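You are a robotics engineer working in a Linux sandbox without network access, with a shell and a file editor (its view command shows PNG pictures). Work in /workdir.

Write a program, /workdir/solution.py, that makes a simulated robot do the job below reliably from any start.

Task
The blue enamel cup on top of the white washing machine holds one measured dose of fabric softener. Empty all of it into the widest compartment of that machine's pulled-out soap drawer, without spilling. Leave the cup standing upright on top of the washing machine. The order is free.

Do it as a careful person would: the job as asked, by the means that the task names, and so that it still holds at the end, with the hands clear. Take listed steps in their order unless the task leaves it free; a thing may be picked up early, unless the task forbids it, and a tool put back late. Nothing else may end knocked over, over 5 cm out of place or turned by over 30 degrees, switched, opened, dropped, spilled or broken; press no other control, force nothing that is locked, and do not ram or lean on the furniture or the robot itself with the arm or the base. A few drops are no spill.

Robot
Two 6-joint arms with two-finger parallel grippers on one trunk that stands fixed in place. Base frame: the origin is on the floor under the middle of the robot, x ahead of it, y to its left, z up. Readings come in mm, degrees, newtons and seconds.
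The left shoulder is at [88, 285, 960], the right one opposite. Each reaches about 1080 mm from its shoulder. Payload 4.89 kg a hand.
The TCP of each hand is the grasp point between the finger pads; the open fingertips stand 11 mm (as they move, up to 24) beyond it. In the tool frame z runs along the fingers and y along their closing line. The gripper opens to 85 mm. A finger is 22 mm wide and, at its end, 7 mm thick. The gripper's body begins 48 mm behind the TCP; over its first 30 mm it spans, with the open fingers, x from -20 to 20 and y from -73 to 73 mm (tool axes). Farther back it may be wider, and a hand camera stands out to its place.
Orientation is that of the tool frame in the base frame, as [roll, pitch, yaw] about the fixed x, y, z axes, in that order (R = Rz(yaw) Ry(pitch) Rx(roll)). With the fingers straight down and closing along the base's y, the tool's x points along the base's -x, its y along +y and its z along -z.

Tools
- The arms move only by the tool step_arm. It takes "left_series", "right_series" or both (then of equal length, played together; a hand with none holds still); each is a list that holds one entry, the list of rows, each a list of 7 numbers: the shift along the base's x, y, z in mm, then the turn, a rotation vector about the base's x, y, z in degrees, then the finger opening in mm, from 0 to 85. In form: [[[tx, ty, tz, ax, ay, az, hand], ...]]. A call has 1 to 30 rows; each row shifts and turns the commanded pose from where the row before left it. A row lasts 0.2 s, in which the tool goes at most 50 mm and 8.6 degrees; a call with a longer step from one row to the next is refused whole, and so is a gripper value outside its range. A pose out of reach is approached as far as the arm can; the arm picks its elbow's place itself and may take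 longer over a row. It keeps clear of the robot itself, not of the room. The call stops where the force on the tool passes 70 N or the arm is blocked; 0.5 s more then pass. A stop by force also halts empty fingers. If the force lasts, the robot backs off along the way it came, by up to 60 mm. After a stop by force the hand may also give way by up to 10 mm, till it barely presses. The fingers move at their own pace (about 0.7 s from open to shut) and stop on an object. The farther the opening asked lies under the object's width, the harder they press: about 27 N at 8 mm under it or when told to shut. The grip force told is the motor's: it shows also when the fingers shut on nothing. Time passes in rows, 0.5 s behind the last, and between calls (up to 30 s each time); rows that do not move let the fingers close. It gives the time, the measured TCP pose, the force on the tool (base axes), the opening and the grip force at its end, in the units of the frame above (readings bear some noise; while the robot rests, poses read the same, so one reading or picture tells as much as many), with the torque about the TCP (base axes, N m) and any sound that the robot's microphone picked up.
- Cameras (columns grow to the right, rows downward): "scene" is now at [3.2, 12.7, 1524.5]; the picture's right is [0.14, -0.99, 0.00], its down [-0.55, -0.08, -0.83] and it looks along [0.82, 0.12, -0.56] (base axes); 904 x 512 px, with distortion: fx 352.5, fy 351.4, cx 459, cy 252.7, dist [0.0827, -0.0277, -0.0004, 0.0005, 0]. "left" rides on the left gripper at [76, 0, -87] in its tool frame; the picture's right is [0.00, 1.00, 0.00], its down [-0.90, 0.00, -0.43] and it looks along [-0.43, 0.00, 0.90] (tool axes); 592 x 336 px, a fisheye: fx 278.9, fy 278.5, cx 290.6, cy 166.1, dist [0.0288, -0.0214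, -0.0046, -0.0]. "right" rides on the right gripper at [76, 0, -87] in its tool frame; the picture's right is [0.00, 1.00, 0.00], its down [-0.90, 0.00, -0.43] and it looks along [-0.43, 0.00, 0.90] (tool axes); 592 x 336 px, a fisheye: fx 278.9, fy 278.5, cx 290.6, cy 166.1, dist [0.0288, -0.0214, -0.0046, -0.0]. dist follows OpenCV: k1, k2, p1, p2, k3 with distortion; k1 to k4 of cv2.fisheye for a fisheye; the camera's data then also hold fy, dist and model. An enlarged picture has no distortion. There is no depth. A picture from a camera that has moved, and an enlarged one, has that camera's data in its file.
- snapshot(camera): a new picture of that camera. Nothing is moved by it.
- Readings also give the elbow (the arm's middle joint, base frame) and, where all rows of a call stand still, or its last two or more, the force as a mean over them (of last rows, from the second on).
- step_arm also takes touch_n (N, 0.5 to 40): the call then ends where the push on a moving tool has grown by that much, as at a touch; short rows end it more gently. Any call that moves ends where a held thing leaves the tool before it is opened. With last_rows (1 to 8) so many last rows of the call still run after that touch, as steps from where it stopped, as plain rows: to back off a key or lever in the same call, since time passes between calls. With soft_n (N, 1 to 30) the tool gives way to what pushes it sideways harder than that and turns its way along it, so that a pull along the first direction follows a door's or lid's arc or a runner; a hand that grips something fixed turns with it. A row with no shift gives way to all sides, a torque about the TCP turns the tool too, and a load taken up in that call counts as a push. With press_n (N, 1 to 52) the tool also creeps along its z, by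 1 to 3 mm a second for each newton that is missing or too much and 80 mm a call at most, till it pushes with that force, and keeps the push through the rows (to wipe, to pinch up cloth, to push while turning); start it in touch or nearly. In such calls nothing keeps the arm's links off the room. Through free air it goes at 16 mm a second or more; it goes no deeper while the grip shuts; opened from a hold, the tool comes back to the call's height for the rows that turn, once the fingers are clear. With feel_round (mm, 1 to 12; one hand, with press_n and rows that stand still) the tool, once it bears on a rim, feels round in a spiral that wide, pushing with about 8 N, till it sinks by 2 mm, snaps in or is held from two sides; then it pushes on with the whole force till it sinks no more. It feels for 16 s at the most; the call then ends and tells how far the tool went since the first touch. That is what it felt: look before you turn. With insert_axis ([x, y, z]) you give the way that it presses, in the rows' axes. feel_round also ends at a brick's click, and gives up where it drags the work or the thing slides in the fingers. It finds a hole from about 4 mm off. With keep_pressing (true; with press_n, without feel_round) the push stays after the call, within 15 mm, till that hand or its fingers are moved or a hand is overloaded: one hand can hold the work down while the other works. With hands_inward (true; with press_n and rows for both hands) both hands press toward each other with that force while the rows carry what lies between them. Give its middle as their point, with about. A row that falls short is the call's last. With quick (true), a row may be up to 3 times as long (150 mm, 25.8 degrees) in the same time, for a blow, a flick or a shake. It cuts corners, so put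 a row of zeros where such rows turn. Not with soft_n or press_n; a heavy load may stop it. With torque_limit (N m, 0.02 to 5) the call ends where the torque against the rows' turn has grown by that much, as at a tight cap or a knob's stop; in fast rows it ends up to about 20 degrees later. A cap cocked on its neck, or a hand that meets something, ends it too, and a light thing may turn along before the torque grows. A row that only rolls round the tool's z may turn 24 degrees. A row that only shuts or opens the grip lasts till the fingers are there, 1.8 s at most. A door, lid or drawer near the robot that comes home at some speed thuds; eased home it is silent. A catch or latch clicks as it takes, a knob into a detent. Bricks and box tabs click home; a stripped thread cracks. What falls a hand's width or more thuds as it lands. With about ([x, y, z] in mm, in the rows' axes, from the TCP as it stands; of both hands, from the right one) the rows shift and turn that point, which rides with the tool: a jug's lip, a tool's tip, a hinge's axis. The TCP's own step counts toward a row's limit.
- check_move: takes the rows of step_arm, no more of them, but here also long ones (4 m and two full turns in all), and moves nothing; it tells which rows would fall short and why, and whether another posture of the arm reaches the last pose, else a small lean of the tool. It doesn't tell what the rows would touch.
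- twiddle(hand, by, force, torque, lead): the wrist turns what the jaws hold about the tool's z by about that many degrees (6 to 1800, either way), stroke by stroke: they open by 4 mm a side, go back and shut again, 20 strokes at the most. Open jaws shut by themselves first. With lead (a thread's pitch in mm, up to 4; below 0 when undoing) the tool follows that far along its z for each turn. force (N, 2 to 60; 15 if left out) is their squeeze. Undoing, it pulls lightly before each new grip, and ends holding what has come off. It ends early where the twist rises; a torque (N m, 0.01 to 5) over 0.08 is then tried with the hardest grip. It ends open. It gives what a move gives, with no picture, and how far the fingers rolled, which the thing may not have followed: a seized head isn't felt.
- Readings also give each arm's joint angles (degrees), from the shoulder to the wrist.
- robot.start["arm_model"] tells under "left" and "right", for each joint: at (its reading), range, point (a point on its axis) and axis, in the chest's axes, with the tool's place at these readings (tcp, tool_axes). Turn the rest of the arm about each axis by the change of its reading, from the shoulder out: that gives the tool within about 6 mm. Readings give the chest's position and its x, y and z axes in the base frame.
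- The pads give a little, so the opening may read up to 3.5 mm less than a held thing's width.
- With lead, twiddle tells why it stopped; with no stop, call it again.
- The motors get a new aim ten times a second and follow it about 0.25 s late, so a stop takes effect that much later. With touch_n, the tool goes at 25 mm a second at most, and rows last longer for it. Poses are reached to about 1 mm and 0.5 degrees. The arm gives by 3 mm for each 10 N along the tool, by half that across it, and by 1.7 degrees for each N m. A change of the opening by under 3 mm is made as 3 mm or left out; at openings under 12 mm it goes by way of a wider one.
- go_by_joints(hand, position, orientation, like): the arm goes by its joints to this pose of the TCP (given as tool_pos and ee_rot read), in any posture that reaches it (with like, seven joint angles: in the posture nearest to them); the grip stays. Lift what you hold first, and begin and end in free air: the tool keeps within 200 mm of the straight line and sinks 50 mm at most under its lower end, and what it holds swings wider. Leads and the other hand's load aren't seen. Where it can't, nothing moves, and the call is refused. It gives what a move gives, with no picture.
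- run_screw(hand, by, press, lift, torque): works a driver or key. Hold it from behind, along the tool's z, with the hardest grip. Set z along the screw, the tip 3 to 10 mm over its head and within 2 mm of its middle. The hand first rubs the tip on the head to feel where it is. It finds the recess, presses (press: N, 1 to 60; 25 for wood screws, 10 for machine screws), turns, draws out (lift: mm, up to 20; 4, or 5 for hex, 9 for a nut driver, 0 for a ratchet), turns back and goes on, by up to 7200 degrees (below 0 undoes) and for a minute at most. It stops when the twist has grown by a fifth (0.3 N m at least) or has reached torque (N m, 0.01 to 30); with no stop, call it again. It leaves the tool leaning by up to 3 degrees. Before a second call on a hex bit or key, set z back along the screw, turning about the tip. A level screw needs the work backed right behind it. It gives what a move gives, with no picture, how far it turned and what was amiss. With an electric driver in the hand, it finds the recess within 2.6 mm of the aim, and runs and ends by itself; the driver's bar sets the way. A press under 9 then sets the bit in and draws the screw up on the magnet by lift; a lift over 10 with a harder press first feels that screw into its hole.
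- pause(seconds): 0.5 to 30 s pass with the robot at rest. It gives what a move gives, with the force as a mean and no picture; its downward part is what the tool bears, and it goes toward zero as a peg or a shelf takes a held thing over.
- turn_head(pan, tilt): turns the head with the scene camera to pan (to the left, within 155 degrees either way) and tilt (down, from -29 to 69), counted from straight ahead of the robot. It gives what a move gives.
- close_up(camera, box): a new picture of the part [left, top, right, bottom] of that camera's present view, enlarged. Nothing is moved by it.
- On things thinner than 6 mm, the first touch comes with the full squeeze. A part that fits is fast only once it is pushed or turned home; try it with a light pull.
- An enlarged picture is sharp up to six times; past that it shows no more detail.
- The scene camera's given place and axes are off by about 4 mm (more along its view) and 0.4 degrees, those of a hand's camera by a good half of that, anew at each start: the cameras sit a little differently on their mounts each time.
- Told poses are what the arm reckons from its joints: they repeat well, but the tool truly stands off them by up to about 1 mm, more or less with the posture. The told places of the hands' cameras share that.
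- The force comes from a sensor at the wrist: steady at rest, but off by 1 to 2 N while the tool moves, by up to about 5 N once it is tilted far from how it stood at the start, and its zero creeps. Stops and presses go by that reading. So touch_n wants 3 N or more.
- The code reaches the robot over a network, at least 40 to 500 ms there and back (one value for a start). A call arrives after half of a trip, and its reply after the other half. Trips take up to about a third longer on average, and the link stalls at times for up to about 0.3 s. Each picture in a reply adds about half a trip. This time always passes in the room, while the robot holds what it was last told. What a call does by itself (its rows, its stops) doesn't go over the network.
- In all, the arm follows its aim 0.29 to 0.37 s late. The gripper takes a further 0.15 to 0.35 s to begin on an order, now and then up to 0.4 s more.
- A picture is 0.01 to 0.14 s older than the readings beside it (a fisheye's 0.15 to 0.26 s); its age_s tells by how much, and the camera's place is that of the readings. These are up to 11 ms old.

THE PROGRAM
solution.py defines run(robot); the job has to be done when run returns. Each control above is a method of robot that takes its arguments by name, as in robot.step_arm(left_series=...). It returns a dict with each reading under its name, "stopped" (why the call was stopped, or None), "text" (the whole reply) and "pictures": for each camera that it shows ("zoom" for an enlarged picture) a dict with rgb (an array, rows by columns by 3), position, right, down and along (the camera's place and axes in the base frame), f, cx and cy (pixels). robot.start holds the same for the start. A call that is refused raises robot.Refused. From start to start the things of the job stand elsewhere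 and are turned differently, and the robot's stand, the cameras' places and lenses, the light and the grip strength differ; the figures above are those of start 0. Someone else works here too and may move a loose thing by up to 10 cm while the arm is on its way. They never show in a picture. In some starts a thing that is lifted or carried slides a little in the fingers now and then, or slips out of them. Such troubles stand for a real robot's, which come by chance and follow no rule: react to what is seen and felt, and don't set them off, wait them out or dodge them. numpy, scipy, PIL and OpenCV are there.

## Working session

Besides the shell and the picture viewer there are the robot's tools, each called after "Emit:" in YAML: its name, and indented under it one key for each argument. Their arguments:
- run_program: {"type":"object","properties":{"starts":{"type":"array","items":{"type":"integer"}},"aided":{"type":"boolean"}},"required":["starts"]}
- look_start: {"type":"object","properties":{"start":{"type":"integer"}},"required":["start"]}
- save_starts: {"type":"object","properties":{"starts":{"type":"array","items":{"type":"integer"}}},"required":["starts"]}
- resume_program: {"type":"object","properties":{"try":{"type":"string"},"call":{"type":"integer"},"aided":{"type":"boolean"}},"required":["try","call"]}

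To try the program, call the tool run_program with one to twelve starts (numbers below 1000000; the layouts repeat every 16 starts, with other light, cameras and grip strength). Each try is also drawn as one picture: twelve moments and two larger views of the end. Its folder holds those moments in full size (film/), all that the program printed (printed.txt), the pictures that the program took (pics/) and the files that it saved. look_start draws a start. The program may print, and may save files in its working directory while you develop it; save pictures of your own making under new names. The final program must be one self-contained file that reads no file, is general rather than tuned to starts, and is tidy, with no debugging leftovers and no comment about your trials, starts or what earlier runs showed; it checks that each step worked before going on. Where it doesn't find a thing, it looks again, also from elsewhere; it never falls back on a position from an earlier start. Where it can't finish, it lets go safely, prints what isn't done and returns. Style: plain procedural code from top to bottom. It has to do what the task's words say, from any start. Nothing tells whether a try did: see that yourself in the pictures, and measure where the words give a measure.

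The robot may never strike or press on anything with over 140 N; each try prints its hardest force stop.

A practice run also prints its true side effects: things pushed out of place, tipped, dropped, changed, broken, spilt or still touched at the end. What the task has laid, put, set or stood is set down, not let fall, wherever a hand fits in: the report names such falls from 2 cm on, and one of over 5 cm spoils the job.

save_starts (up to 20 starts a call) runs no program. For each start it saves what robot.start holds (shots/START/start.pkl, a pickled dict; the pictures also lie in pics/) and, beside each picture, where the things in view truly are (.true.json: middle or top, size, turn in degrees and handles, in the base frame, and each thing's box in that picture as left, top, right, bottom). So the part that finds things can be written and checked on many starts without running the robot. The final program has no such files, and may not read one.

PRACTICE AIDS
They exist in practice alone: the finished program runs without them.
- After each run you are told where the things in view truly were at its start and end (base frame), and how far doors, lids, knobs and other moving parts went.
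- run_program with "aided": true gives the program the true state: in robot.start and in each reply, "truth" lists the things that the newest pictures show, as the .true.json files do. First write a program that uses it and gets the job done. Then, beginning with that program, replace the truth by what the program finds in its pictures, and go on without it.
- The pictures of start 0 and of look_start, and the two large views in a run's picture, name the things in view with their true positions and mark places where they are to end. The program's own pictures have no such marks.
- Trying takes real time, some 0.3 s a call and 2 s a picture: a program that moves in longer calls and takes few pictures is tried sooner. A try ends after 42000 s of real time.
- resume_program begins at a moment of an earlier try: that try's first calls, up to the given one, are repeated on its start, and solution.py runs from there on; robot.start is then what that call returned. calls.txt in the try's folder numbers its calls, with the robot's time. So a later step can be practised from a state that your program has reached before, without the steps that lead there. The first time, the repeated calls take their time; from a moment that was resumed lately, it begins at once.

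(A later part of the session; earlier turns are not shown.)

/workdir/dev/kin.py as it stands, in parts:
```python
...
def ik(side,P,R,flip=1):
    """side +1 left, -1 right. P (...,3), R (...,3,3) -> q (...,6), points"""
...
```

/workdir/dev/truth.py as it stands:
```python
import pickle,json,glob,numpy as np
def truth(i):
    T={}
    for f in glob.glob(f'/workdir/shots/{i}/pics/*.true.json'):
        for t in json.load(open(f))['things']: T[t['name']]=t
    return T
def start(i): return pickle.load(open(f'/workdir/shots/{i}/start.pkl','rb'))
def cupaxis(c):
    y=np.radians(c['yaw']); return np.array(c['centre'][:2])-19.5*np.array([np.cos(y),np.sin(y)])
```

View /workdir/pics/grip.png

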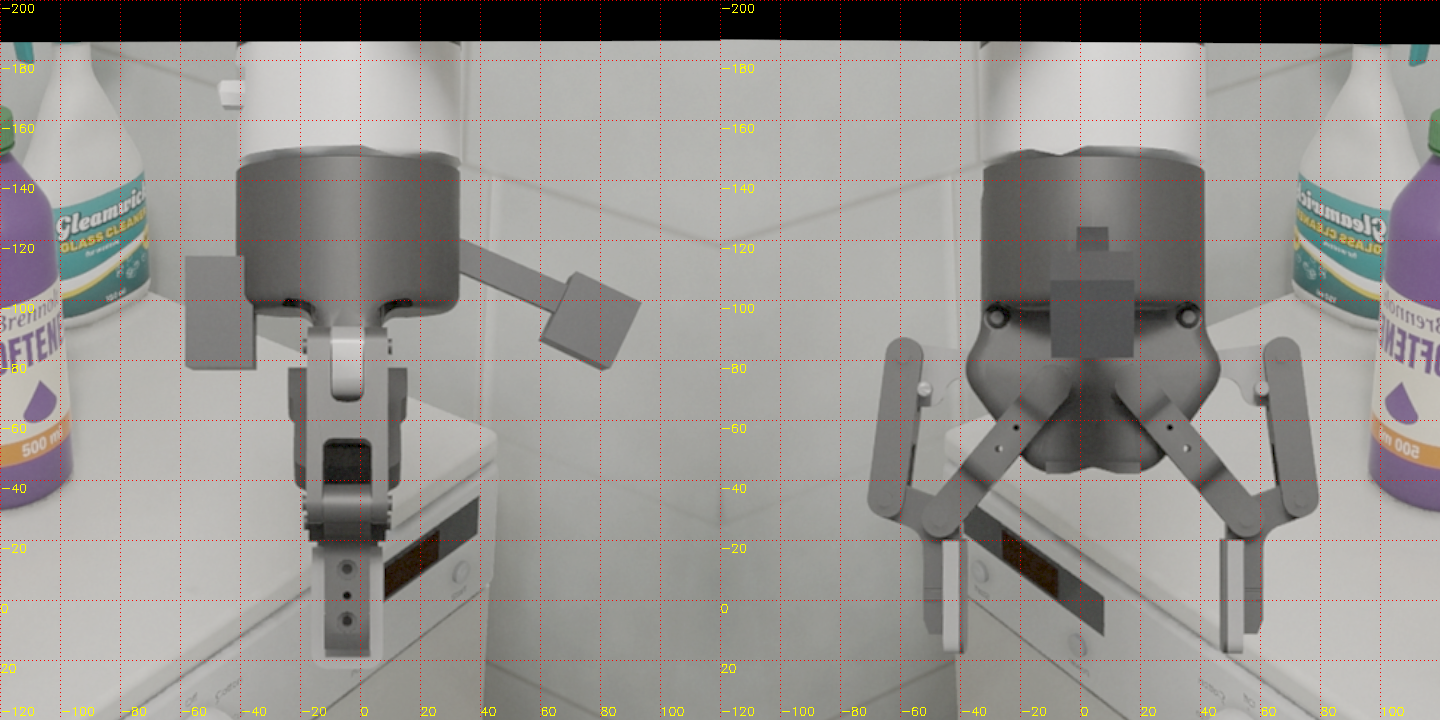

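```bash
cd /workdir/dev; cat > plan1.py <<'EOF'
from kin import *
from truth import *
np.set_printoptions(precision=0,suppress=True,linewidth=200)
LO=np.array([-170,-95,2,-66,-170,-175]);HI=np.array([170,112,164,273,170,175])
HAND=np.array([(0,s*y,z,r) for s in (1,-1) for y,z,r in ((47,3,13),(50,-18,14),(60,-40,18),(56,-78,20))]+[(0,0,z,41) for z in (-85,-120,-160,-200)]+[(81,0,-99,21),(-42,0,-100,22)],float)
def Rz(a): return Rot.from_rotvec(np.radians(a)[...,None]*np.array([0,0,1.])).as_matrix() if np.ndim(a) else Rot.from_euler('z',a,degrees=True).as_matrix()
def Ry(a): return Rot.from_rotvec(np.radians(a)[...,None]*np.array([0,1,0.])).as_matrix() if np.ndim(a) else Rot.from_euler('y',a,degrees=True).as_matrix()
def spheres(side,P,R,flip):
    q,D,k=ik(side,P,R,flip)
    n=k['n'];W2=k['W2'];W=k['W'];E=k['E']
    pts=[P+R@h[:3] for h in HAND];rad=list(HAND[:,3])
    for t in (0,.5,1): pts.append(W+t*(W2-W)*1.1);rad.append(44)
    pts.append(W-20*R[...,2]);rad.append(44)
    for t in (40,80,120,147): pts.append(W2-t*n);rad.append(44)
    for t in np.linspace(0,1,9)[1:]: pts.append((1-t)*(W2-127*n)+t*(E+7*n));rad.append(44)
    for t in (20,80,150): pts.append(E+t*n);rad.append(60)
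    return q,D,np.stack(pts,-2),np.array(rad)
U=np.array([[1,-1,0],[1,1,0],[0,0,2**.5]])/2**.5
BOX=np.array([[-930,-290,0,300,330,850],[-278,-480,740,-96,-270,813],[-296,-510,700,-80,-452,828]],float)
def clear(pts,rad,top):
    m=(pts-[top[0],top[1],0])@U.T
    d=np.maximum(BOX[:,:3]-m[...,None,:],m[...,None,:]-BOX[:,3:])
    d=np.linalg.norm(np.maximum(d,0),axis=-1)+np.minimum(d.max(-1),0)
    return (d.min(-1)-rad)
def grip(p,cam=1): return Ry(90+p)@Rz(0 if cam==1 else 180)
if __name__=='__main__':
    th=np.arange(50,116,5.)
    for top in ([1078,187],[1184,152]):
      lip=np.array([top[0],top[1],0])+np.array([-230,-365,0])@U
      for side in (1,-1):
        for p in (35,45,55):
            print('top',top,'side',side,'p',p,' rows phi, cols psi')
            psis=np.arange(-180,180,15)
            print('     ',psis.astype(float))
            for phi in (-90,-75,-60,-45,-30,0,30,45,60,75,90):
                row=[]
                for psi in psis:
                    C=Rz(psi)@Ry(th)
                    L=lip+np.maximum(860,825+80*np.cos(np.radians(th)))[:,None]*Z
                    P=L+C@np.array([-40,0,-16.]);R=C@Rz(-phi)@grip(p)
                    best=-99
                    for flip in (1,):
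                        q,D,pts,rad=spheres(side,P,R,flip)
                        ok=(q>LO+4).all() and (q<HI-4).all() and D.max()<812 and abs(np.diff(q,axis=0)).max()<20 and abs(np.sin(np.radians(q[:,4]))).min()>.25
                        if ok: best=max(best,clear(pts,rad,top).min())
                    row.append(best)
                print('%4d'%phi,' '.join('%5d'%r if r>0 else '    .' for r in row))
      break
EOF
python3 plan1.py
```

```text
top [1078, 187] side 1 p 35  rows phi, cols psi
      [-180. -165. -150. -135. -120. -105.  -90.  -75.  -60.  -45.  -30.  -15.    0.   15.   30.   45.   60.   75.   90.  105.  120.  135.  150.  165.]
 -90     .     .     .     .     .     .     .     .     .     .     .     .     .     .     .     .     .     .     .     .     .     .     .     .
 -75     .     .     .    17    17     .     .     .     2     4     .     .     .     .     .     .     .     .     .     .     .     .     .     .
 -60     .     .    19    24    24     .     .     .    21    21     .     .     .     .     .     .     .     .     .     .     .     .     .     .
 -45     .    15    31    31    31    31    31    31    31    31     .     .     .     .     .     .    20    19    13     9     8     9     .     .
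 -30    22    26    33    39    39    39    39    39    39    39     .     .     .     .     .    37    36    28    25    24    23    24     .    18
   0    28    30    35    43    35    30    28    27     .     .     .     .     .    44    44    44    44    44    44    47    39    33    29     .
  30     .    39    39    39    33    26     .     .     .     .     .     .    25    28    36    37    37    37    35    20    20    39    39     .
  45     .    31    31    31    31     .     .     .     .     .     .     .    13    19    20    29    29     2     .     .    12    31    31    31
  60     .     .    24    24     .     .     .     .     .     .     .     .     .     .     6     .     .     .     .     .    24    21    21     .
  75     .    13    17     .     .     .     .     .     .     .     .     .     .     .     .     .     .     .     .     .    10     4     .     .
  90     .     .     .     .     .     .     .     .     .     .     .     .     .     .     .     .     .     .     .     .     .     .     .     .
top [1078, 187] side 1 p 45  rows phi, cols psi
      [-180. -165. -150. -135. -120. -105.  -90.  -75.  -60.  -45.  -30.  -15.    0.   15.   30.   45.   60.   75.   90.  105.  120.  135.  150.  165.]
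 -90     .     .     .     .     .     .     .     .     .     .     .     .     .     .     .     .     .     .     .     .     .     .     .     .
 -75     .     .    12    14     0     .     .     .     .     .     .     .     .     .     .     .     .     .     .     .     .     .     .     .
 -60     .     .    24    24     1     .     .    12    12     .     .     .     .     .     .     .     .     .     .     .     .     .     .     .
 -45     .    24    31    31     6     .     .    30    30     .     .     .     .     .     .     .     9     9     9     5     .     .     .     .
 -30    14    25    32    39    38    39    39    39    39     .     .     .     .     .     .     .    20    20    19    18    18     .     .     .
   0    28    30    35    42    35    30    28    27     .     .     .     .     .     .    25    25    25    25    25    29    11     1     .     .
  30     .    37    39    39    32    25     .     .     .     .     .     .     .    20    20    20    20    20     .     .     .     7    39    39
  45     .     .     .    31    31     .     .     .     .     .     .     .     9     9     9    14     .     .     .     .     .    26    30    30
  60     .     .    21    24     .     .     .     .     .     .     .     .     .     .     .     .     .     .     .     .     .    14    12     1
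  75     .     .    10     .     .     .     .     .     .     .     .     .     .     .     .     .     .     .     .     .     8     4     .     .
  90     .     .     .     .     .     .     .     .     .     .     .     .     .     .     .     .     .     .     .     .     .     .     .     .
top [1078, 187] side 1 p 55  rows phi, cols psi
      [-180. -165. -150. -135. -120. -105.  -90.  -75.  -60.  -45.  -30.  -15.    0.   15.   30.   45.   60.   75.   90.  105.  120.  135.  150.  165.]
 -90     .     .     .     .     .     .     .     .     .     .     .     .     .     .     .     .     .     .     .     .     .     .     .     .
 -75     .     .     .     5     .     .     .     .     .     .     .     .     .     .     .     .     .     .     .     .     .     .     .     .
 -60     .    15    18    11     .     .     .     4     .     .     .     .     .     .     .     .     .     .     .     .     .     .     .     .
 -45     .    23    22     6     .     .     .    20     .     .     .     .     .     .     .     .     .     .     .     .     .     .     .     .
 -30    19    25    26     .     .     .    26    31     .     .     .     .     .     .     .     .     4     4     4     .     .     .     .     .
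   0     .    29    12     .     .    29    28     .     .     .     .     .     .     .     7     7     7     7     .     .     .     .     .     .
  30     .     .     .     .    26    25     .     .     .     .     .     .     .     4     4     4     4     .     .     .     .     .    29    35
  45     .     .     .    22    22     .     .     .     .     .     .     .     .     .     .     0     .     .     .     .     .     2    20    20
  60     .     .     .    18     .     .     .     .     .     .     .     .     .     .     .     .     .     .     .     .     .    11     6     4
  75     .     .     .     .     .     .     .     .     .     .     .     .     .     .     .     .     .     .     .     .     .     .     2     .
  90     .     .     .     .     .     .     .     .     .     .     .     .     .     .     .     .     .     .     .     .     .     .     .     .
top [1078, 187] side -1 p 35  rows phi, cols psi
      [-180. -165. -150. -135. -120. -105.  -90.  -75.  -60.  -45.  -30.  -15.    0.   15.   30.   45.   60.   75.   90.  105.  120.  135.  150.  165.]
 -90     .     .     .     .     .     .     .     .     .     .     .     .     .     .     .     .     .     .     .     .     .     .     .     .
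 -75     .     .     .     .     6    13     6     3     2     .     .     .     .     .     .     .     .     .     .     .     .     .     .     .
 -60     .     .     .     3    24    23    21    21    21    21     .    24    24     .     .     .     .     .     .     .     .     .     .     .
 -45     .     .    24    31    31    31    31    31    31    31    31    31     .     .     .     .     .     .     .     .     .     .     .     .
 -30    22     .    33    39    39    39    39    39    39    39    39    39     .     .     .     .     .     .     .     .     .     .     .    20
   0    28    30     .    43    35    30    28    27    29    33     .     .     .     .     .     .     .     .     .     .    39    33    29    27
  30    39    39    39     .    33    26    22     .     .     .     .     .     .     .     .     .     .     .    39    39    39    39    39    39
  45    31    31    31     .    31    31     .     .     .     .     .     .     .     .     .     .     .     .    31    31    23    22    31    31
  60    21    23    24     .     .     .     .     .     .     .     .     .     .     .     .     .     .     .     .     .     .     5    21    21
  75     6    13     .     .     .    17     .     .     .     .     .     .     .     .     .     .     .     .     .     .     .     2     2     3
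  90     .     .     .     .     .     .     .     .     .     .     .     .     .     .     .     .     .     .     .     .     .     .     .     .
top [1078, 187] side -1 p 45  rows phi, cols psi
      [-180. -165. -150. -135. -120. -105.  -90.  -75.  -60.  -45.  -30.  -15.    0.   15.   30.   45.   60.   75.   90.  105.  120.  135.  150.  165.]
 -90     .     .     .     .     .     .     .     .     .     .     .     .     .     .     .     .     .     .     .     .     .     .     .     .
 -75     .     .     .     .    11     7     0     .     .     .     .     .     .     .     .     .     .     .     .     .     .     .     .     .
 -60     .     .     .    13    21    14    12    12     9     .     .    24     .     .     .     .     .     .     .     .     .     .     .     .
 -45     .     .     8    31    31    31    31    30    30     .    31    31     .     .     .     .     .     .     .     .     .     .     .     .
 -30     .     .    32    39    39    39    39    39    39    39    39     .     .     .     .     .     .     .     .     .     .     .    21    20
   0    28     .     .     .    35    30    28    27    29    33     .     .     .     .     .     .     .     .     .     .    39    33    29    27
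  30    39    39    39     .     .    25    21    20     .     .     .     .     .     .     .     .     .     .     .    35    39    15    14    39
  45    31    31    31     .     .     .    27     .     .     .     .     .     .     .     .     .     .     .    20     .     .     .     9    30
  60    12    14    21    10     .     .    24     .     .     .     .     .     .     .     .     .     .     .     .     .     .     .    12    12
  75     0     7     0     .     .    10     .     .     .     .     .     .     .     .     .     .     .     .     .     .     .     .     .     .
  90     .     .     .     .     .     .     .     .     .     .     .     .     .     .     .     .     .     .     .     .     .     .     .     .
top [1078, 187] side -1 p 55  rows phi, cols psi
      [-180. -165. -150. -135. -120. -105.  -90.  -75.  -60.  -45.  -30.  -15.    0.   15.   30.   45.   60.   75.   90.  105.  120.  135.  150.  165.]
 -90     .     .     .     .     .     .     .     .     .     .     .     .     .     .     .     .     .     .     .     .     .     .     .     .
 -75     .     .     .     .     0     2     .     .     .     .     .     .     .     .     .     .     .     .     .     .     .     .     .     .
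 -60     .     .     .    18    12     6     4     4     .     .    19     .     .     .     .     .     .     .     .     .     .     .     .     .
 -45     .     .    10    22    22    20    20    13     .     .    31     .     .     .     .     .     .     .     .     .     .     .     .     .
 -30     .     .    26    26    26    26    26    23     .    39    39     .     .     .     .     .     .     .     .     .     .     .     .     .
   0    12     .     .     .     .    29    28     .    29    33     .     .     .     .     .     .     .     .     .     .    33     .     .     .
  30    26    26    26     .     .     .     .    19     .     .     .     .     .     .     .     .     .     .     .     .     .     .     .     6
  45    20    20    22    22     .     .     .    19     .     .     .     .     .     .     .     .     .     .     .     .     .     .     .    17
  60     4     6    12     6     .     .    19     .     .     .     .     .     .     .     .     .     .     .     .     .     .     .     .     4
  75     .     2     0     .     .     .     .     .     .     .     .     .     .     .     .     .     .     .     .     .     .     .     .     .
  90     .     .     .     .     .     .     .     .     .     .     .     .     .     .     .     .     .     .     .     .     .     .     .     .
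```

```bash
cd /workdir; cat > solution.py <<'EOF'
import numpy as np, json, pickle
from scipy.spatial.transform import Rotation as Rot
np.set_printoptions(precision=2,suppress=True)
Z=np.array([0,0,1.])
def Rz(a): return Rot.from_euler('z',a,degrees=True).as_matrix()
def Ry(a): return Rot.from_euler('y',a,degrees=True).as_matrix()
S={}
def pose(h): return np.array(S['r'][h+'_tool_pos']),Rot.from_euler('xyz',S['r'][h+'_ee_rot'],degrees=True).as_matrix()
def follow(robot,h,path,op,mm=30,deg=6,**kw):
    P,R=pose(h);rows=[]
    for P1,R1 in path:
        d=P1-P;w=Rot.from_matrix(R1@R.T).as_rotvec(degrees=True)
        n=int(max(1,np.ceil(np.linalg.norm(d)/mm),np.ceil(np.linalg.norm(w)/deg)))
        rows+=[[*map(float,d/n),*map(float,w/n),op]]*n;P,R=P1,R1
    for i in range(0,len(rows),30):
        S['r']=r=robot.step_arm(**{h+'_series':[rows[i:i+30]]},**kw)
        P1,R1=pose(h)
        print(r['t'],h,'err',P1-P,Rot.from_matrix(R1@R.T).as_rotvec(degrees=True),r['stopped'],r[h+'_opening'],r[h+'_grip_force'],r[h+'_force'],r[h+'_joint angles'],[l for l in r['text'].split('\n') if 'reach' in l or 'sound' in l])
def zoom(robot,cam,X,half):
    p=S['scene'] if cam=='scene' else None
    c=X-p['position'];u=p['cx']+p['f']*(c@p['right'])/(c@p['along']);v=p['cy']+p['f']*(c@p['down'])/(c@p['along'])
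    robot.close_up(camera='scene',box=[int(u-half*1.76),int(v-half),int(u+half*1.76),int(v+half)])
def weigh(robot,t=3):
    r=robot.pause(seconds=t);print('weigh',r['t'],r['left_mean force'],r['left_wrist_torque'])
def run(robot):
    s=S['r']=robot.start;S['scene']=s['pictures']['scene']
    T={t['name']:t for t in s['truth']}
    c=T['enamel cup'];y=np.radians(c['yaw']);cup=np.array([*(np.array(c['centre'][:2])-19.5*np.array([np.cos(y),np.sin(y)])),850])
    top=np.array([*T['washing machine top']['top'][:2],0]);U=Rz(-45)
    lip=top+U@[-230,-350,0]
    follow(robot,'right',[(top+U@[-200,-300,1060],Rz(45)@Ry(165))],85)
    robot.snapshot(camera='right');robot.close_up(camera='right',box=[128,0,464,336])
    follow(robot,'right',[(top+U@[40,-420,1060],Rz(135)@Ry(110))],85)
    h=0;p=40;g=62
    R=Rz(h)@Ry(90+p);P=cup+g*Z;z=R[:,2]
    follow(robot,'left',[(P-100*z,R)],85)
    follow(robot,'left',[(P-100*z,R)],85)
    robot.snapshot(camera='left');robot.close_up(camera='left',box=[128,0,464,336])
    follow(robot,'left',[(P-45*z,R)],85,mm=12)
    follow(robot,'left',[(P-45*z,R)],85,mm=12)
    robot.snapshot(camera='left');robot.close_up(camera='left',box=[128,0,464,336])
    weigh(robot)
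    follow(robot,'left',[(P,R)],85,mm=8,touch_n=5)
    robot.snapshot(camera='left')
    follow(robot,'left',[(P,R)]*3,60)
    follow(robot,'left',[(P+20*Z,R)],60,mm=6)
    robot.snapshot(camera='left');robot.close_up(camera='left',box=[128,0,464,336])
    weigh(robot);weigh(robot);weigh(robot)
    phi=-45
    def pour(th):
        psi=-135+45*max(0,1-th/45)
        C=Rz(psi)@Ry(th);L=lip+max(860,826+80*np.cos(np.radians(th))+44*max(0,1-th/45))*Z
        return L+C@[-40,0,g-80],C@Rz(-phi)@Ry(90+p)
    follow(robot,'left',[pour(0)],60,mm=20,deg=5)
    weigh(robot)
    follow(robot,'left',[pour(t) for t in np.arange(3,51,3)],60)
    robot.snapshot(camera='right')
    for t0 in range(50,120,10):
        follow(robot,'left',[pour(t) for t in np.arange(t0+1,t0+10.1,1)],60)
        robot.close_up(camera='right',box=[176,30,416,270])
        zoom(robot,'scene',lip+830*Z,45)
        weigh(robot,1)
    weigh(robot,3)
    robot.close_up(camera='right',box=[176,30,416,270])
    robot.snapshot(camera='left')
    follow(robot,'left',[pour(t) for t in np.arange(120,-1,-4)],60)
    weigh(robot)
    follow(robot,'left',[(P+20*Z,R)],60,mm=20,deg=5)
    weigh(robot);weigh(robot)
    robot.snapshot(camera='left')
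    follow(robot,'left',[(P-6*Z,R)],60,mm=2,touch_n=3)
    follow(robot,'left',[pose('left')]*2,85)
    follow(robot,'left',[(P-100*z,R)],85,mm=12)
    robot.snapshot(camera='left')
    follow(robot,'right',[(top+U@[-200,-300,1060],Rz(45)@Ry(165))],85)
    robot.close_up(camera='right',box=[128,0,464,336])
EOF
```

```text
(no output)
```

Emit:
run_program:
  starts: [3]
  aided: true

```text
start 3: the program ran to its end; ended at 129 s after 70 calls; force stops 0; side effects: none; picture: runs/005_start3/film.png
truly, at the start (base frame, mm): enamel cup middle [841.0, 141.0, 890.0], turned -168.0 degrees; washing machine soap drawer middle [666.0, 37.0, 770.0], slid to 200.0 (shut 0.0, open 200.0); washing machine top top [1078.0, 187.0, 850.0], turned -45.0 degrees; tumble dryer program dial middle [411.0, 418.0, 776.0], turned to 0.0 degrees (shut 0.0, open 315.0); tumble dryer power button middle [526.0, 314.0, 760.0], slid to -0.0 (shut 0.0, open 2.0); face cloth middle [476.0, 658.0, 853.0], its own corners [[293.0, 644.0, 853.0], [482.0, 480.0, 853.0], [649.0, 669.0, 853.0], [461.0, 833.0, 853.0]], 100% lying open; wool scarf middle [730.0, 518.0, 853.0], its own corners [[507.0, 418.0, 853.0], [617.0, 304.0, 853.0], [947.0, 620.0, 853.0], [837.0, 735.0, 853.0]], 100% lying open; tumble dryer start button middle [600.0, 239.0, 760.0], slid to -0.0 (shut 0.0, open 2.0); tumble dryer water tank middle [339.0, 606.0, 768.0], slid to 0.0 (shut 0.0, open 200.0)
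truly, at the end (base frame, mm): enamel cup middle [854.0, 141.0, 890.0], turned -170.0 degrees; washing machine soap drawer middle [666.0, 37.0, 770.0], slid to 200.0 (shut 0.0, open 200.0); washing machine top top [1078.0, 187.0, 850.0], turned -45.0 degrees; washing machine program dial middle [870.0, -14.0, 776.0], turned to 0.0 degrees (shut 0.0, open 315.0); softener bottle middle [1057.0, 95.0, 975.0], turned -45.0 degrees; tumble dryer start button middle [600.0, 239.0, 760.0], slid to -0.0 (shut 0.0, open 2.0); tumble dryer power button middle [526.0, 314.0, 760.0], slid to -0.0 (shut 0.0, open 2.0); wool scarf middle [730.0, 518.0, 853.0], its own corners [[507.0, 418.0, 853.0], [617.0, 304.0, 853.0], [947.0, 620.0, 853.0], [837.0, 735.0, 853.0]], 100% lying open; washing machine power button middle [985.0, -118.0, 760.0], slid to -0.0 (shut 0.0, open 2.0); laundry tablet middle [1103.0, 438.0, 863.0], turned -45.0 degrees
truly, parts that move: washing machine soap drawer slides from 0 (shut) to 200 (open) mm: 200 at the start, 200 to 200 on the way, 200 at the end; tumble dryer program dial turns from 0 (shut) to 315 (open) degrees: 0 at the start, 0 to 0 on the way, 0 at the end; tumble dryer power button slides from 0 (shut) to 2 (open) mm: -0 at the start, -0 to -0 on the way, -0 at the end; tumble dryer start button slides from 0 (shut) to 2 (open) mm: -0 at the start, -0 to -0 on the way, -0 at the end; tumble dryer water tank slides from 0 (shut) to 200 (open) mm: 0 at the start, 0 to 0 on the way, 0 at the end; washing machine program dial turns from 0 (shut) to 315 (open) degrees: 0 at the start, 0 to 0 on the way, 0 at the end; washing machine power button slides from 0 (shut) to 2 (open) mm: -0 at the start, -0 to -0 on the way, -0 at the end; washing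 machine start button slides from 0 (shut) to 2 (open) mm: -0 at the start, -0 to -0 on the way, -0 at the end
81.2 34.7 [-14.1, -15.0, -0.2] [16.2, 32.2, 0.0, 113.0, 187.8, 95.7, -96.8] []
weigh 61.8 [-13.74, -14.86, -0.24] [-0.4, 0.48, 0.59]
64.7 left err [5.58 5.41 0.13] [ 1.09 -1.12 -0.17] None 80.8 34.4 [0.6, -1.2, -2.2] [19.3, 35.3, 0.0, 113.1, 197.6, 105.4, -102.9] []
weigh 67.2 [0.6, -1.2, -2.16] [0.17, -0.13, 0.14]
70.1 left err [-0.01  0.02 -0.5 ] [ 0.02  0.22 -0.27] None 80.8 35.0 [0.9, -1.0, -2.7] [22.8, 38.1, 0.0, 113.1, 205.0, 112.8, -107.0] []
weigh 72.6 [0.91, -1.08, -2.57] [0.12, -0.18, 0.1]
75.5 left err [ 0.3  -0.47 -0.22] [-0.21 -0.05  0.  ] None 80.8 34.3 [1.4, -1.5, -2.1] [25.8, 43.0, 0.0, 111.4, 215.2, 120.5, -113.7] []
weigh 78.1 [1.31, -1.41, -2.19] [0.14, -0.19, 0.15]
81.0 left err [0.04 0.67 0.86] [ 0.02 -0.16 -0.1 ] None 80.8 35.0 [1.7, -1.3, -2.2] [28.2, 48.5, 0.0, 108.8, 226.3, 126.8, -123.2] []
weigh 83.6 [1.34, -1.29, -2.21] [0.11, -0.21, 0.12]
86.5 left err [ 0.54  0.57 -0.34] [ 0.15 -0.16  0.12] None 80.8 34.7 [1.7, -1.2, -2.1] [30.1, 54.6, 0.0, 104.4, 237.9, 131.4, -134.4] []
weigh 88.9 [1.59, -1.12, -2.12] [0.07, -0.23, 0.12]
weigh 92.7 [1.6, -1.12, -2.16] [0.08, -0.26, 0.12]
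100.3 left err [ 2.12  1.75 -1.6 ] [ 4.01 -0.18 -4.25] None 80.8 34.5 [0.7, 0.4, -2.0] [1.5, 24.5, 0.0, 118.5, 180.3, 58.6, -38.2] []
101.5 left err [-0.18 -0.25 -0.3 ] [-0.03 -0.12 -0.12] None 80.8 35.2 [0.7, -0.3, -1.5] [1.5, 25.3, 0.0, 120.0, 186.3, 58.1, -31.5] []
weigh 105.3 [0.47, -0.23, -1.51] [0.02, -0.06, -0.07]
108.3 left err [-0.47 -0.35  0.1 ] [-0.19 -0.    0.07] None 80.8 34.9 [0.8, 0.1, -2.3] [12.6, 44.0, 0.0, 86.3, 179.6, 99.6, 8.4] []
weigh 112.0 [0.77, -0.16, -2.37] [0.09, -0.19, 0.0]
weigh 115.8 [0.78, -0.15, -2.37] [0.07, -0.15, -0.01]
119.9 left err [-0.37 -0.25  0.9 ] [-0.19  0.1   0.07] stopped in row 14 (left hand): the force on the tool changed by as much as was asked; the commanded pose now lies on the row's line, as far along as the tool got 80.4 34.8 [0.4, -0.7, -0.2] [12.6, 46.3, 0.0, 86.6, 182.1, 99.6, 8.4] []
121.7 left err [0.  0.  0.1] [0. 0. 0.] None 85.2 0.0 [0.2, -0.6, -0.3] [12.6, 46.3, 0.0, 86.6, 182.1, 99.6, 8.4] []
124.4 left err [ 0.03 -0.25 -0.28] [ 0.32 -0.1   0.08] None 85.2 0.1 [0.5, -0.6, -1.3] [14.4, 33.0, 0.0, 98.7, 180.8, 101.2, 9.1] []
128.3 right err [  6.45 -24.09   2.6 ] [4.78 0.07 6.88] None 85.6 0.0 [-2.6, -21.1, 4.5] [25.0, 40.1, 0.0, 52.8, 108.2, 78.9, -24.9] ['right hand out of reach, approached as far as the arm can: row 13 (row 13: the arm would meet the other arm; short by 4.0 mm and 1.0 degrees)']
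```

```bash
cd /workdir; cut -c1-330 runs/005_start3/printed.txt | head -42; ls runs/005_start3/pics | grep png | tr '\n' ' '
```

```text
3.4 right err [-0.85 -0.19 -0.3 ] [-0.07  0.21  0.03] None 85.2 0.0 [0.6, -0.4, 0.0] [28.7, 43.3, 0.0, 46.7, 104.2, 85.8, -15.8] []
8.3 right err [-18.5   53.77  -0.5 ] [-12.7   -0.03 -17.76] None 85.2 0.1 [2.6, -4.5, 0.1] [1.5, 68.5, 0.0, 2.2, 30.4, 41.0, -129.8] ['right hand out of reach, approached as far as the arm can: row 15 (row 15: joint 3 at its end (1 is at the shoulder); short by 12.0 mm and 5.0 degrees)']
12.1 left err [-0.47 -0.15  0.32] [ 0.19  0.1  -0.17] None 85.2 0.1 [1.1, -0.8, -1.2] [14.3, 32.8, 0.0, 98.8, 180.6, 100.9, 9.0] []
13.2 left err [ 0.63 -0.15  0.42] [-0.32  0.1   0.32] None 85.2 0.1 [0.5, -0.6, -1.6] [14.3, 32.9, 0.0, 98.6, 180.6, 100.9, 9.7] []
16.0 left err [-0.1  -0.15 -0.63] [ 0.19  0.1  -0.17] None 85.2 0.1 [0.8, -0.8, -1.0] [13.3, 40.1, 0.0, 92.4, 181.6, 100.1, 8.4] []
17.1 left err [-0.   -0.05  0.07] [ 0.19  0.1  -0.17] None 85.2 0.2 [0.5, -0.9, -1.1] [13.3, 40.0, 0.0, 92.4, 181.6, 100.1, 8.4] []
weigh 21.6 [0.66, -0.91, -1.12] [0.14, -0.13, 0.08]
24.3 left err [-0.27  0.95  0.8 ] [-0.19 -0.2   0.17] None 85.2 0.0 [-0.1, -1.3, -0.5] [12.6, 45.8, 0.0, 86.7, 182.0, 99.6, 8.4] []
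26.2 left err [ 0.43 -0.15 -0.1 ] [-0.26 -0.2   0.09] None 81.2 35.0 [-0.6, -1.0, 0.3] [12.6, 46.0, 0.0, 86.5, 182.0, 99.7, 8.4] []
27.9 left err [ 0.03 -0.55 -0.2 ] [0.26 0.1  0.11] None 81.2 34.8 [0.8, -0.7, -2.9] [12.7, 44.1, 0.0, 86.1, 179.3, 100.0, 8.2] []
weigh 32.3 [0.87, -0.74, -2.95] [0.13, -0.2, 0.05]
weigh 36.1 [0.91, -0.75, -2.95] [0.12, -0.19, 0.05]
weigh 39.8 [0.92, -0.75, -2.93] [0.12, -0.16, 0.05]
42.7 left err [ 0.22 -0.15 -0.9 ] [-0.19 -0.1  -0.08] None 81.2 34.3 [0.7, -0.5, -2.0] [1.5, 25.5, 0.0, 120.0, 186.5, 58.0, -31.3] []
weigh 46.5 [0.62, -0.47, -1.73] [0.03, -0.08, -0.04]
50.6 left err [-3.16 -1.53  3.09] [-0.32  0.77  0.29] None 81.2 34.1 [-7.3, -7.1, 4.4] [8.9, 27.4, 0.0, 109.2, 167.3, 76.7, -91.6] []
53.9 left err [-1.64 -2.11  0.36] [ 0.2   0.   -0.13] None 80.8 34.4 [-13.3, -9.6, 3.9] [13.0, 29.8, 0.0, 111.7, 179.1, 87.5, -94.5] []
weigh 56.4 [-13.07, -9.92, 4.08] [-0.07, 0.36, 0.31]
59.3 left err [-1.11 -1.18 -2.83] [-0.63  0.36  0.18] None 81.2 34.7 [-14.1, -15.0, -0.2] [16.2, 32.2, 0.0, 113.0, 187.8, 95.7, -96.8] []
weigh 61.8 [-13.74, -14.86, -0.24] [-0.4, 0.48, 0.59]
64.7 left err [5.58 5.41 0.13] [ 1.09 -1.12 -0.17] None 80.8 34.4 [0.6, -1.2, -2.2] [19.3, 35.3, 0.0, 113.1, 197.6, 105.4, -102.9] []
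weigh 67.2 [0.6, -1.2, -2.16] [0.17, -0.13, 0.14]
70.1 left err [-0.01  0.02 -0.5 ] [ 0.02  0.22 -0.27] None 80.8 35.0 [0.9, -1.0, -2.7] [22.8, 38.1, 0.0, 113.1, 205.0, 112.8, -107.0] []
weigh 72.6 [0.91, -1.08, -2.57] [0.12, -0.18, 0.1]
75.5 left err [ 0.3  -0.47 -0.22] [-0.21 -0.05  0.  ] None 80.8 34.3 [1.4, -1.5, -2.1] [25.8, 43.0, 0.0, 111.4, 215.2, 120.5, -113.7] []
weigh 78.1 [1.31, -1.41, -2.19] [0.14, -0.19, 0.15]
81.0 left err [0.04 0.67 0.86] [ 0.02 -0.16 -0.1 ] None 80.8 35.0 [1.7, -1.3, -2.2] [28.2, 48.5, 0.0, 108.8, 226.3, 126.8, -123.2] []
weigh 83.6 [1.34, -1.29, -2.21] [0.11, -0.21, 0.12]
86.5 left err [ 0.54  0.57 -0.34] [ 0.15 -0.16  0.12] None 80.8 34.7 [1.7, -1.2, -2.1] [30.1, 54.6, 0.0, 104.4, 237.9, 131.4, -134.4] []
weigh 88.9 [1.59, -1.12, -2.12] [0.07, -0.23, 0.12]
weigh 92.7 [1.6, -1.12, -2.16] [0.08, -0.26, 0.12]
100.3 left err [ 2.12  1.75 -1.6 ] [ 4.01 -0.18 -4.25] None 80.8 34.5 [0.7, 0.4, -2.0] [1.5, 24.5, 0.0, 118.5, 180.3, 58.6, -38.2] []
101.5 left err [-0.18 -0.25 -0.3 ] [-0.03 -0.12 -0.12] None 80.8 35.2 [0.7, -0.3, -1.5] [1.5, 25.3, 0.0, 120.0, 186.3, 58.1, -31.5] []
weigh 105.3 [0.47, -0.23, -1.51] [0.02, -0.06, -0.07]
108.3 left err [-0.47 -0.35  0.1 ] [-0.19 -0.    0.07] None 80.8 34.9 [0.8, 0.1, -2.3] [12.6, 44.0, 0.0, 86.3, 179.6, 99.6, 8.4] []
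weigh 112.0 [0.77, -0.16, -2.37] [0.09, -0.19, 0.0]
weigh 115.8 [0.78, -0.15, -2.37] [0.07, -0.15, -0.01]
119.9 left err [-0.37 -0.25  0.9 ] [-0.19  0.1   0.07] stopped in row 14 (left hand): the force on the tool changed by as much as was asked; the commanded pose now lies on the row's line, as far along as the tool got 80.4 34.8 [0.4, -0.7, -0.2] [12.6, 46.3, 0.0, 86.6, 182.1, 99.6, 8.4] []
121.7 left err [0.  0.  0.1] [0. 0. 0.] None 85.2 0.0 [0.2, -0.6, -0.3] [12.6, 46.3, 0.0, 86.6, 182.1, 99.6, 8.4] []
124.4 left err [ 0.03 -0.25 -0.28] [ 0.32 -0.1   0.08] None 85.2 0.1 [0.5, -0.6, -1.3] [14.4, 33.0, 0.0, 98.7, 180.8, 101.2, 9.1] []
128.3 right err [  6.45 -24.09   2.6 ] [4.78 0.07 6.88] None 85.6 0.0 [-2.6, -21.1, 4.5] [25.0, 40.1, 0.0, 52.8, 108.2, 78.9, -24.9] ['right hand out of reach, approached as far as the arm can: row 13 (row 13: the arm would meet the other arm; short by 4.0 mm and 1.0 degrees)']
000_left.png 000_right.png 000_scene.png 002_right.png 003_zoom.png 008_left.png 010_zoom.png 013_left.png 014_zoom.png 018_left.png 022_left.png 023_zoom.png 033_right.png 035_zoom.png 036_zoom.png 040_zoom.png 041_zoom.png 045_zoom.png 046_zoom.png 050_zoom.png 051_zoom.png 055_zoom.png 056_zoom.png 060_zoom.png 061_zoom.png 065_zoom.png 066_zoom.png 070_zoom.png 071_left.png 081_left.png 086_left.png 088_zoom.png 
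```

View /workdir/runs/005_start3/film.png

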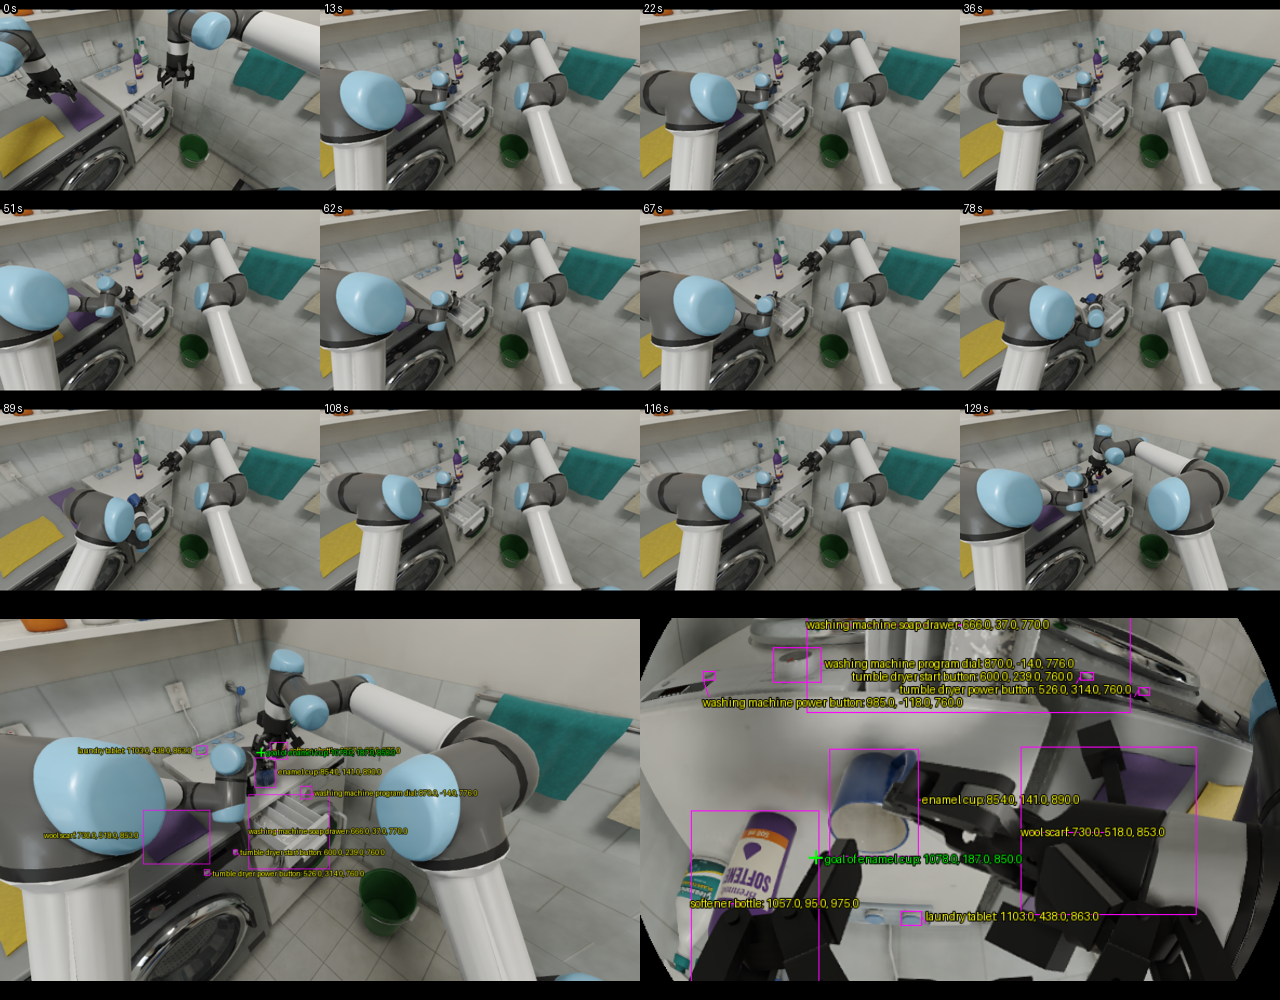

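```bash
cd /workdir; cat > dev/mont.py <<'EOF'
import sys
from PIL import Image, ImageDraw
def mont(files,out,cols=3,w=592):
    ims=[Image.open(f).convert('RGB') for f in files]
    ims=[i.resize((w,int(i.height*w/i.width))) for i in ims]
    rows=[ims[i:i+cols] for i in range(0,len(ims),cols)]
    M=Image.new('RGB',(cols*w,sum(max(i.height for i in r) for r in rows)));y=0;k=0
    for r in rows:
        for j,i in enumerate(r):
            M.paste(i,(j*w,y));ImageDraw.Draw(M).text((j*w+3,y+3),files[k].split('/')[-1],fill='yellow');k+=1
        y+=max(i.height for i in r)
    M.save(out)
if __name__=='__main__': mont(sys.argv[4:],sys.argv[1],int(sys.argv[2]),int(sys.argv[3]))
EOF
cd runs/005_start3/pics; python3 /workdir/dev/mont.py /workdir/pics/a.png 3 540 008_left.png 013_left.png 018_left.png 022_left.png 071_left.png 081_left.png 003_zoom.png 010_zoom.png 088_zoom.png;  python3 /workdir/dev/mont.py /workdir/pics/b.png 4 400 035_zoom.png 040_zoom.png 045_zoom.png 050_zoom.png 055_zoom.png 060_zoom.png 065_zoom.png 070_zoom.png
```

```text
(no output)
```

View /workdir/pics/a.png

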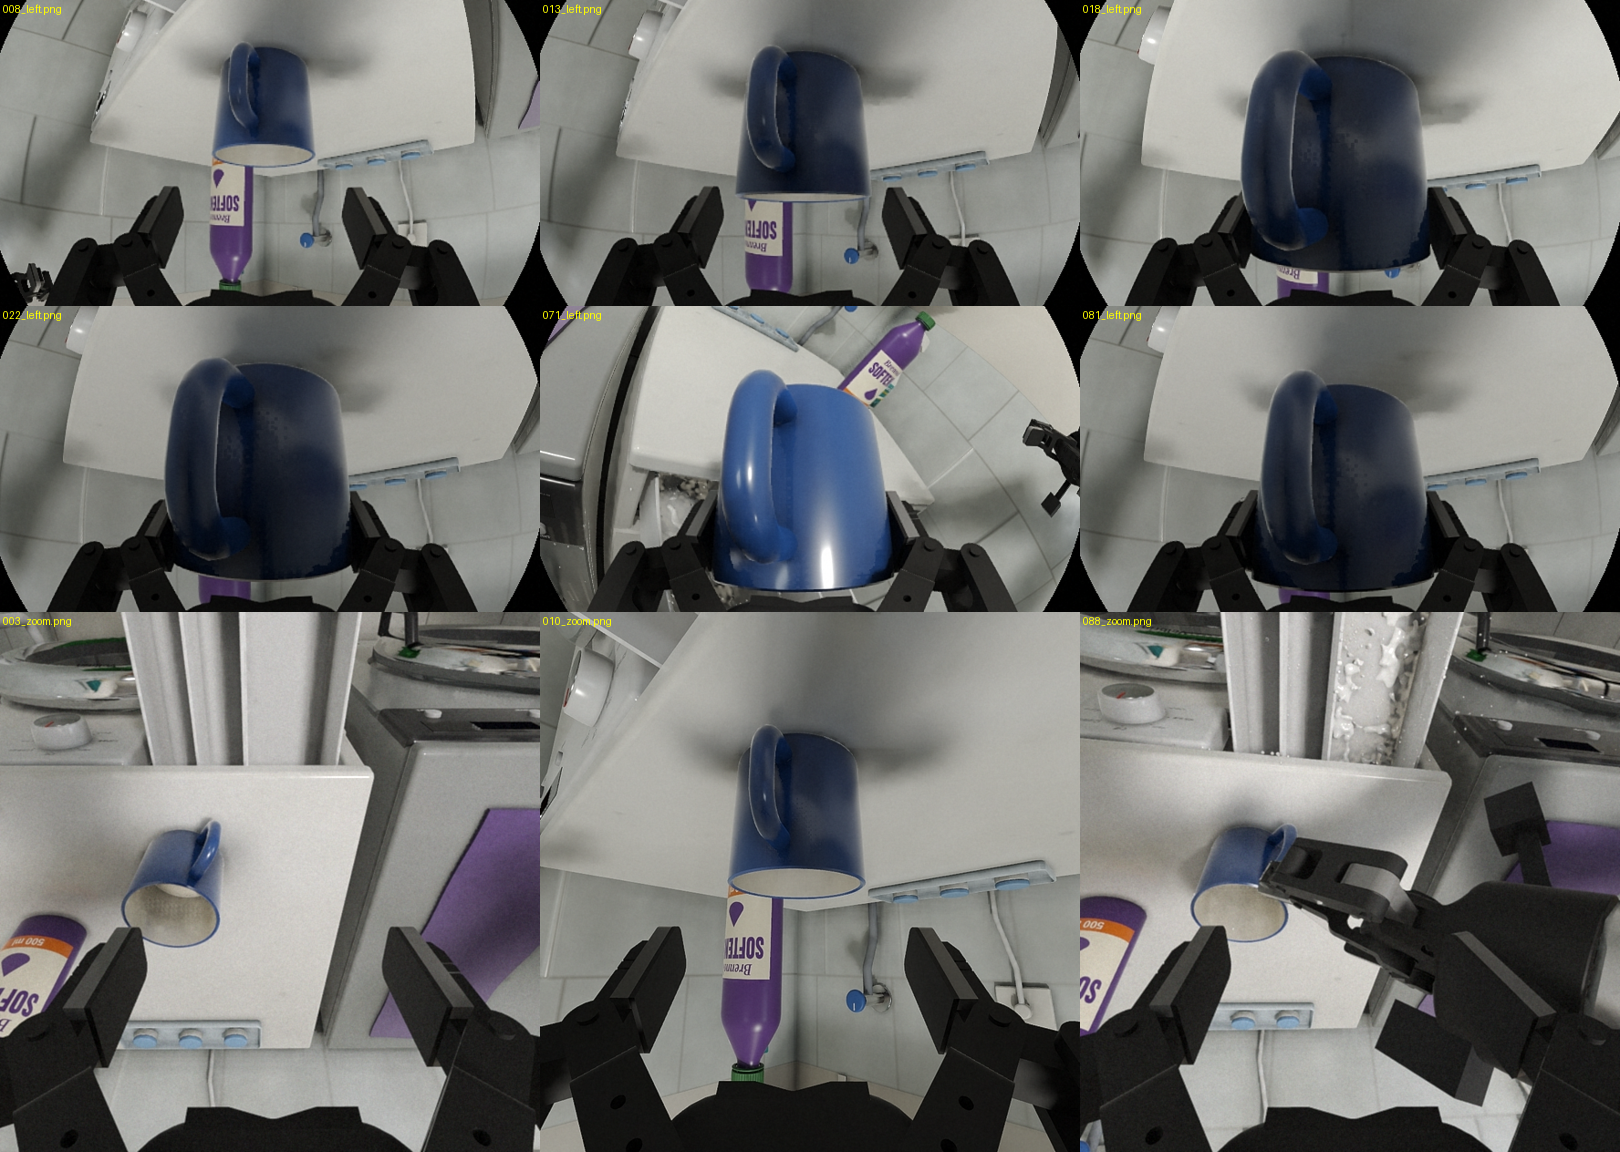

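View /workdir/pics/b.png

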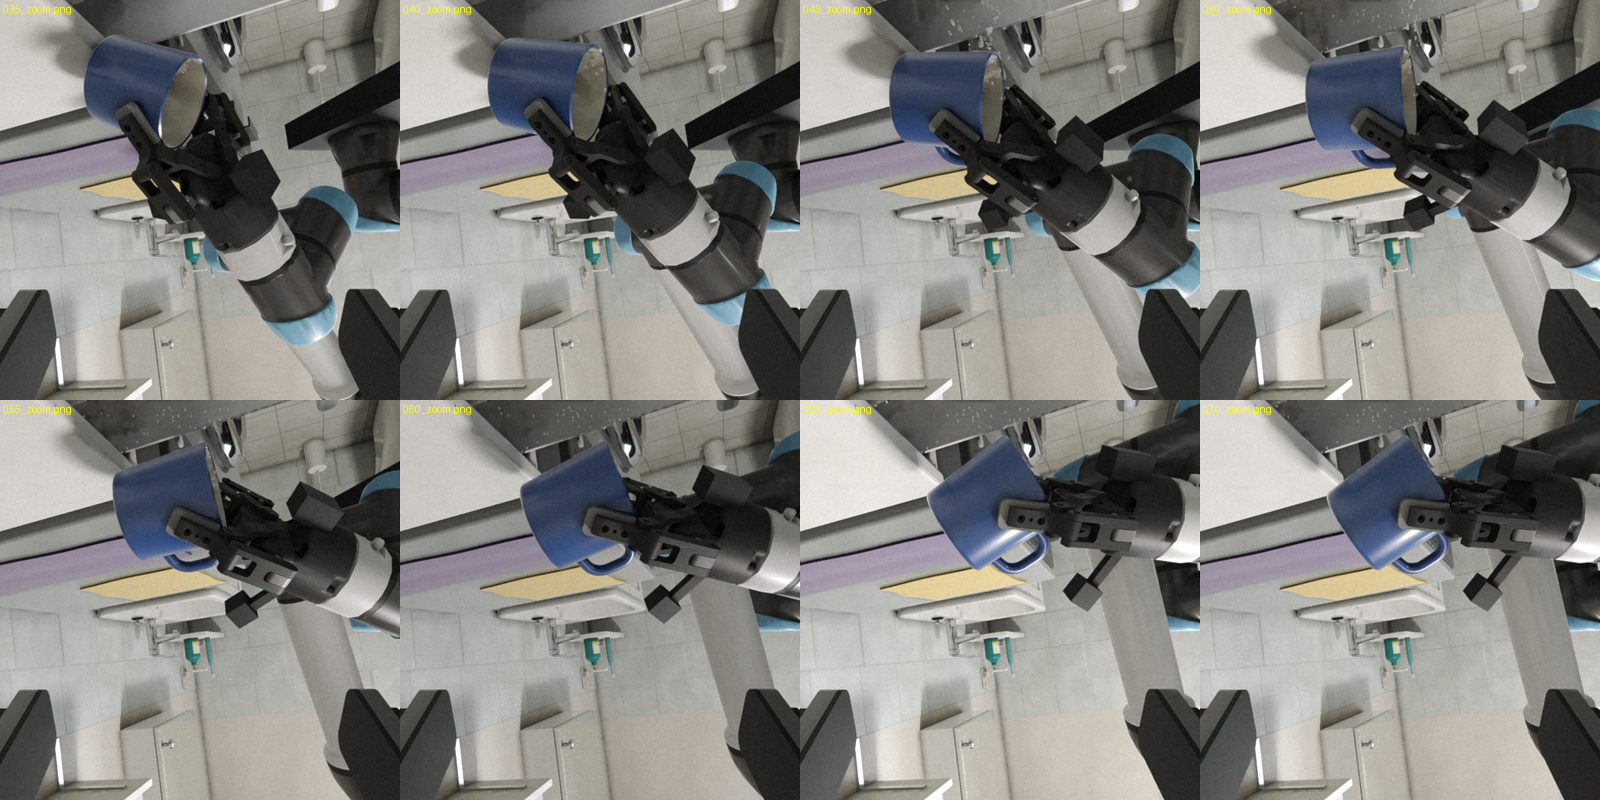

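```bash
cd /workdir/runs/005_start3; python3 -c "
from PIL import Image
a=Image.open('pics/088_zoom.png').crop((130,0,592,240)).resize((1386,720),Image.LANCZOS)
b=Image.open('pics/045_zoom.png').crop((100,0,408,160)).resize((693,360),Image.LANCZOS)
c=Image.open('pics/040_zoom.png').crop((100,0,408,160)).resize((693,360),Image.LANCZOS)
M=Image.new('RGB',(1386,1080));M.paste(a,(0,0));M.paste(c,(0,720));M.paste(b,(693,720));M.save('/workdir/pics/a.png')"
```

```text
(no output)
```

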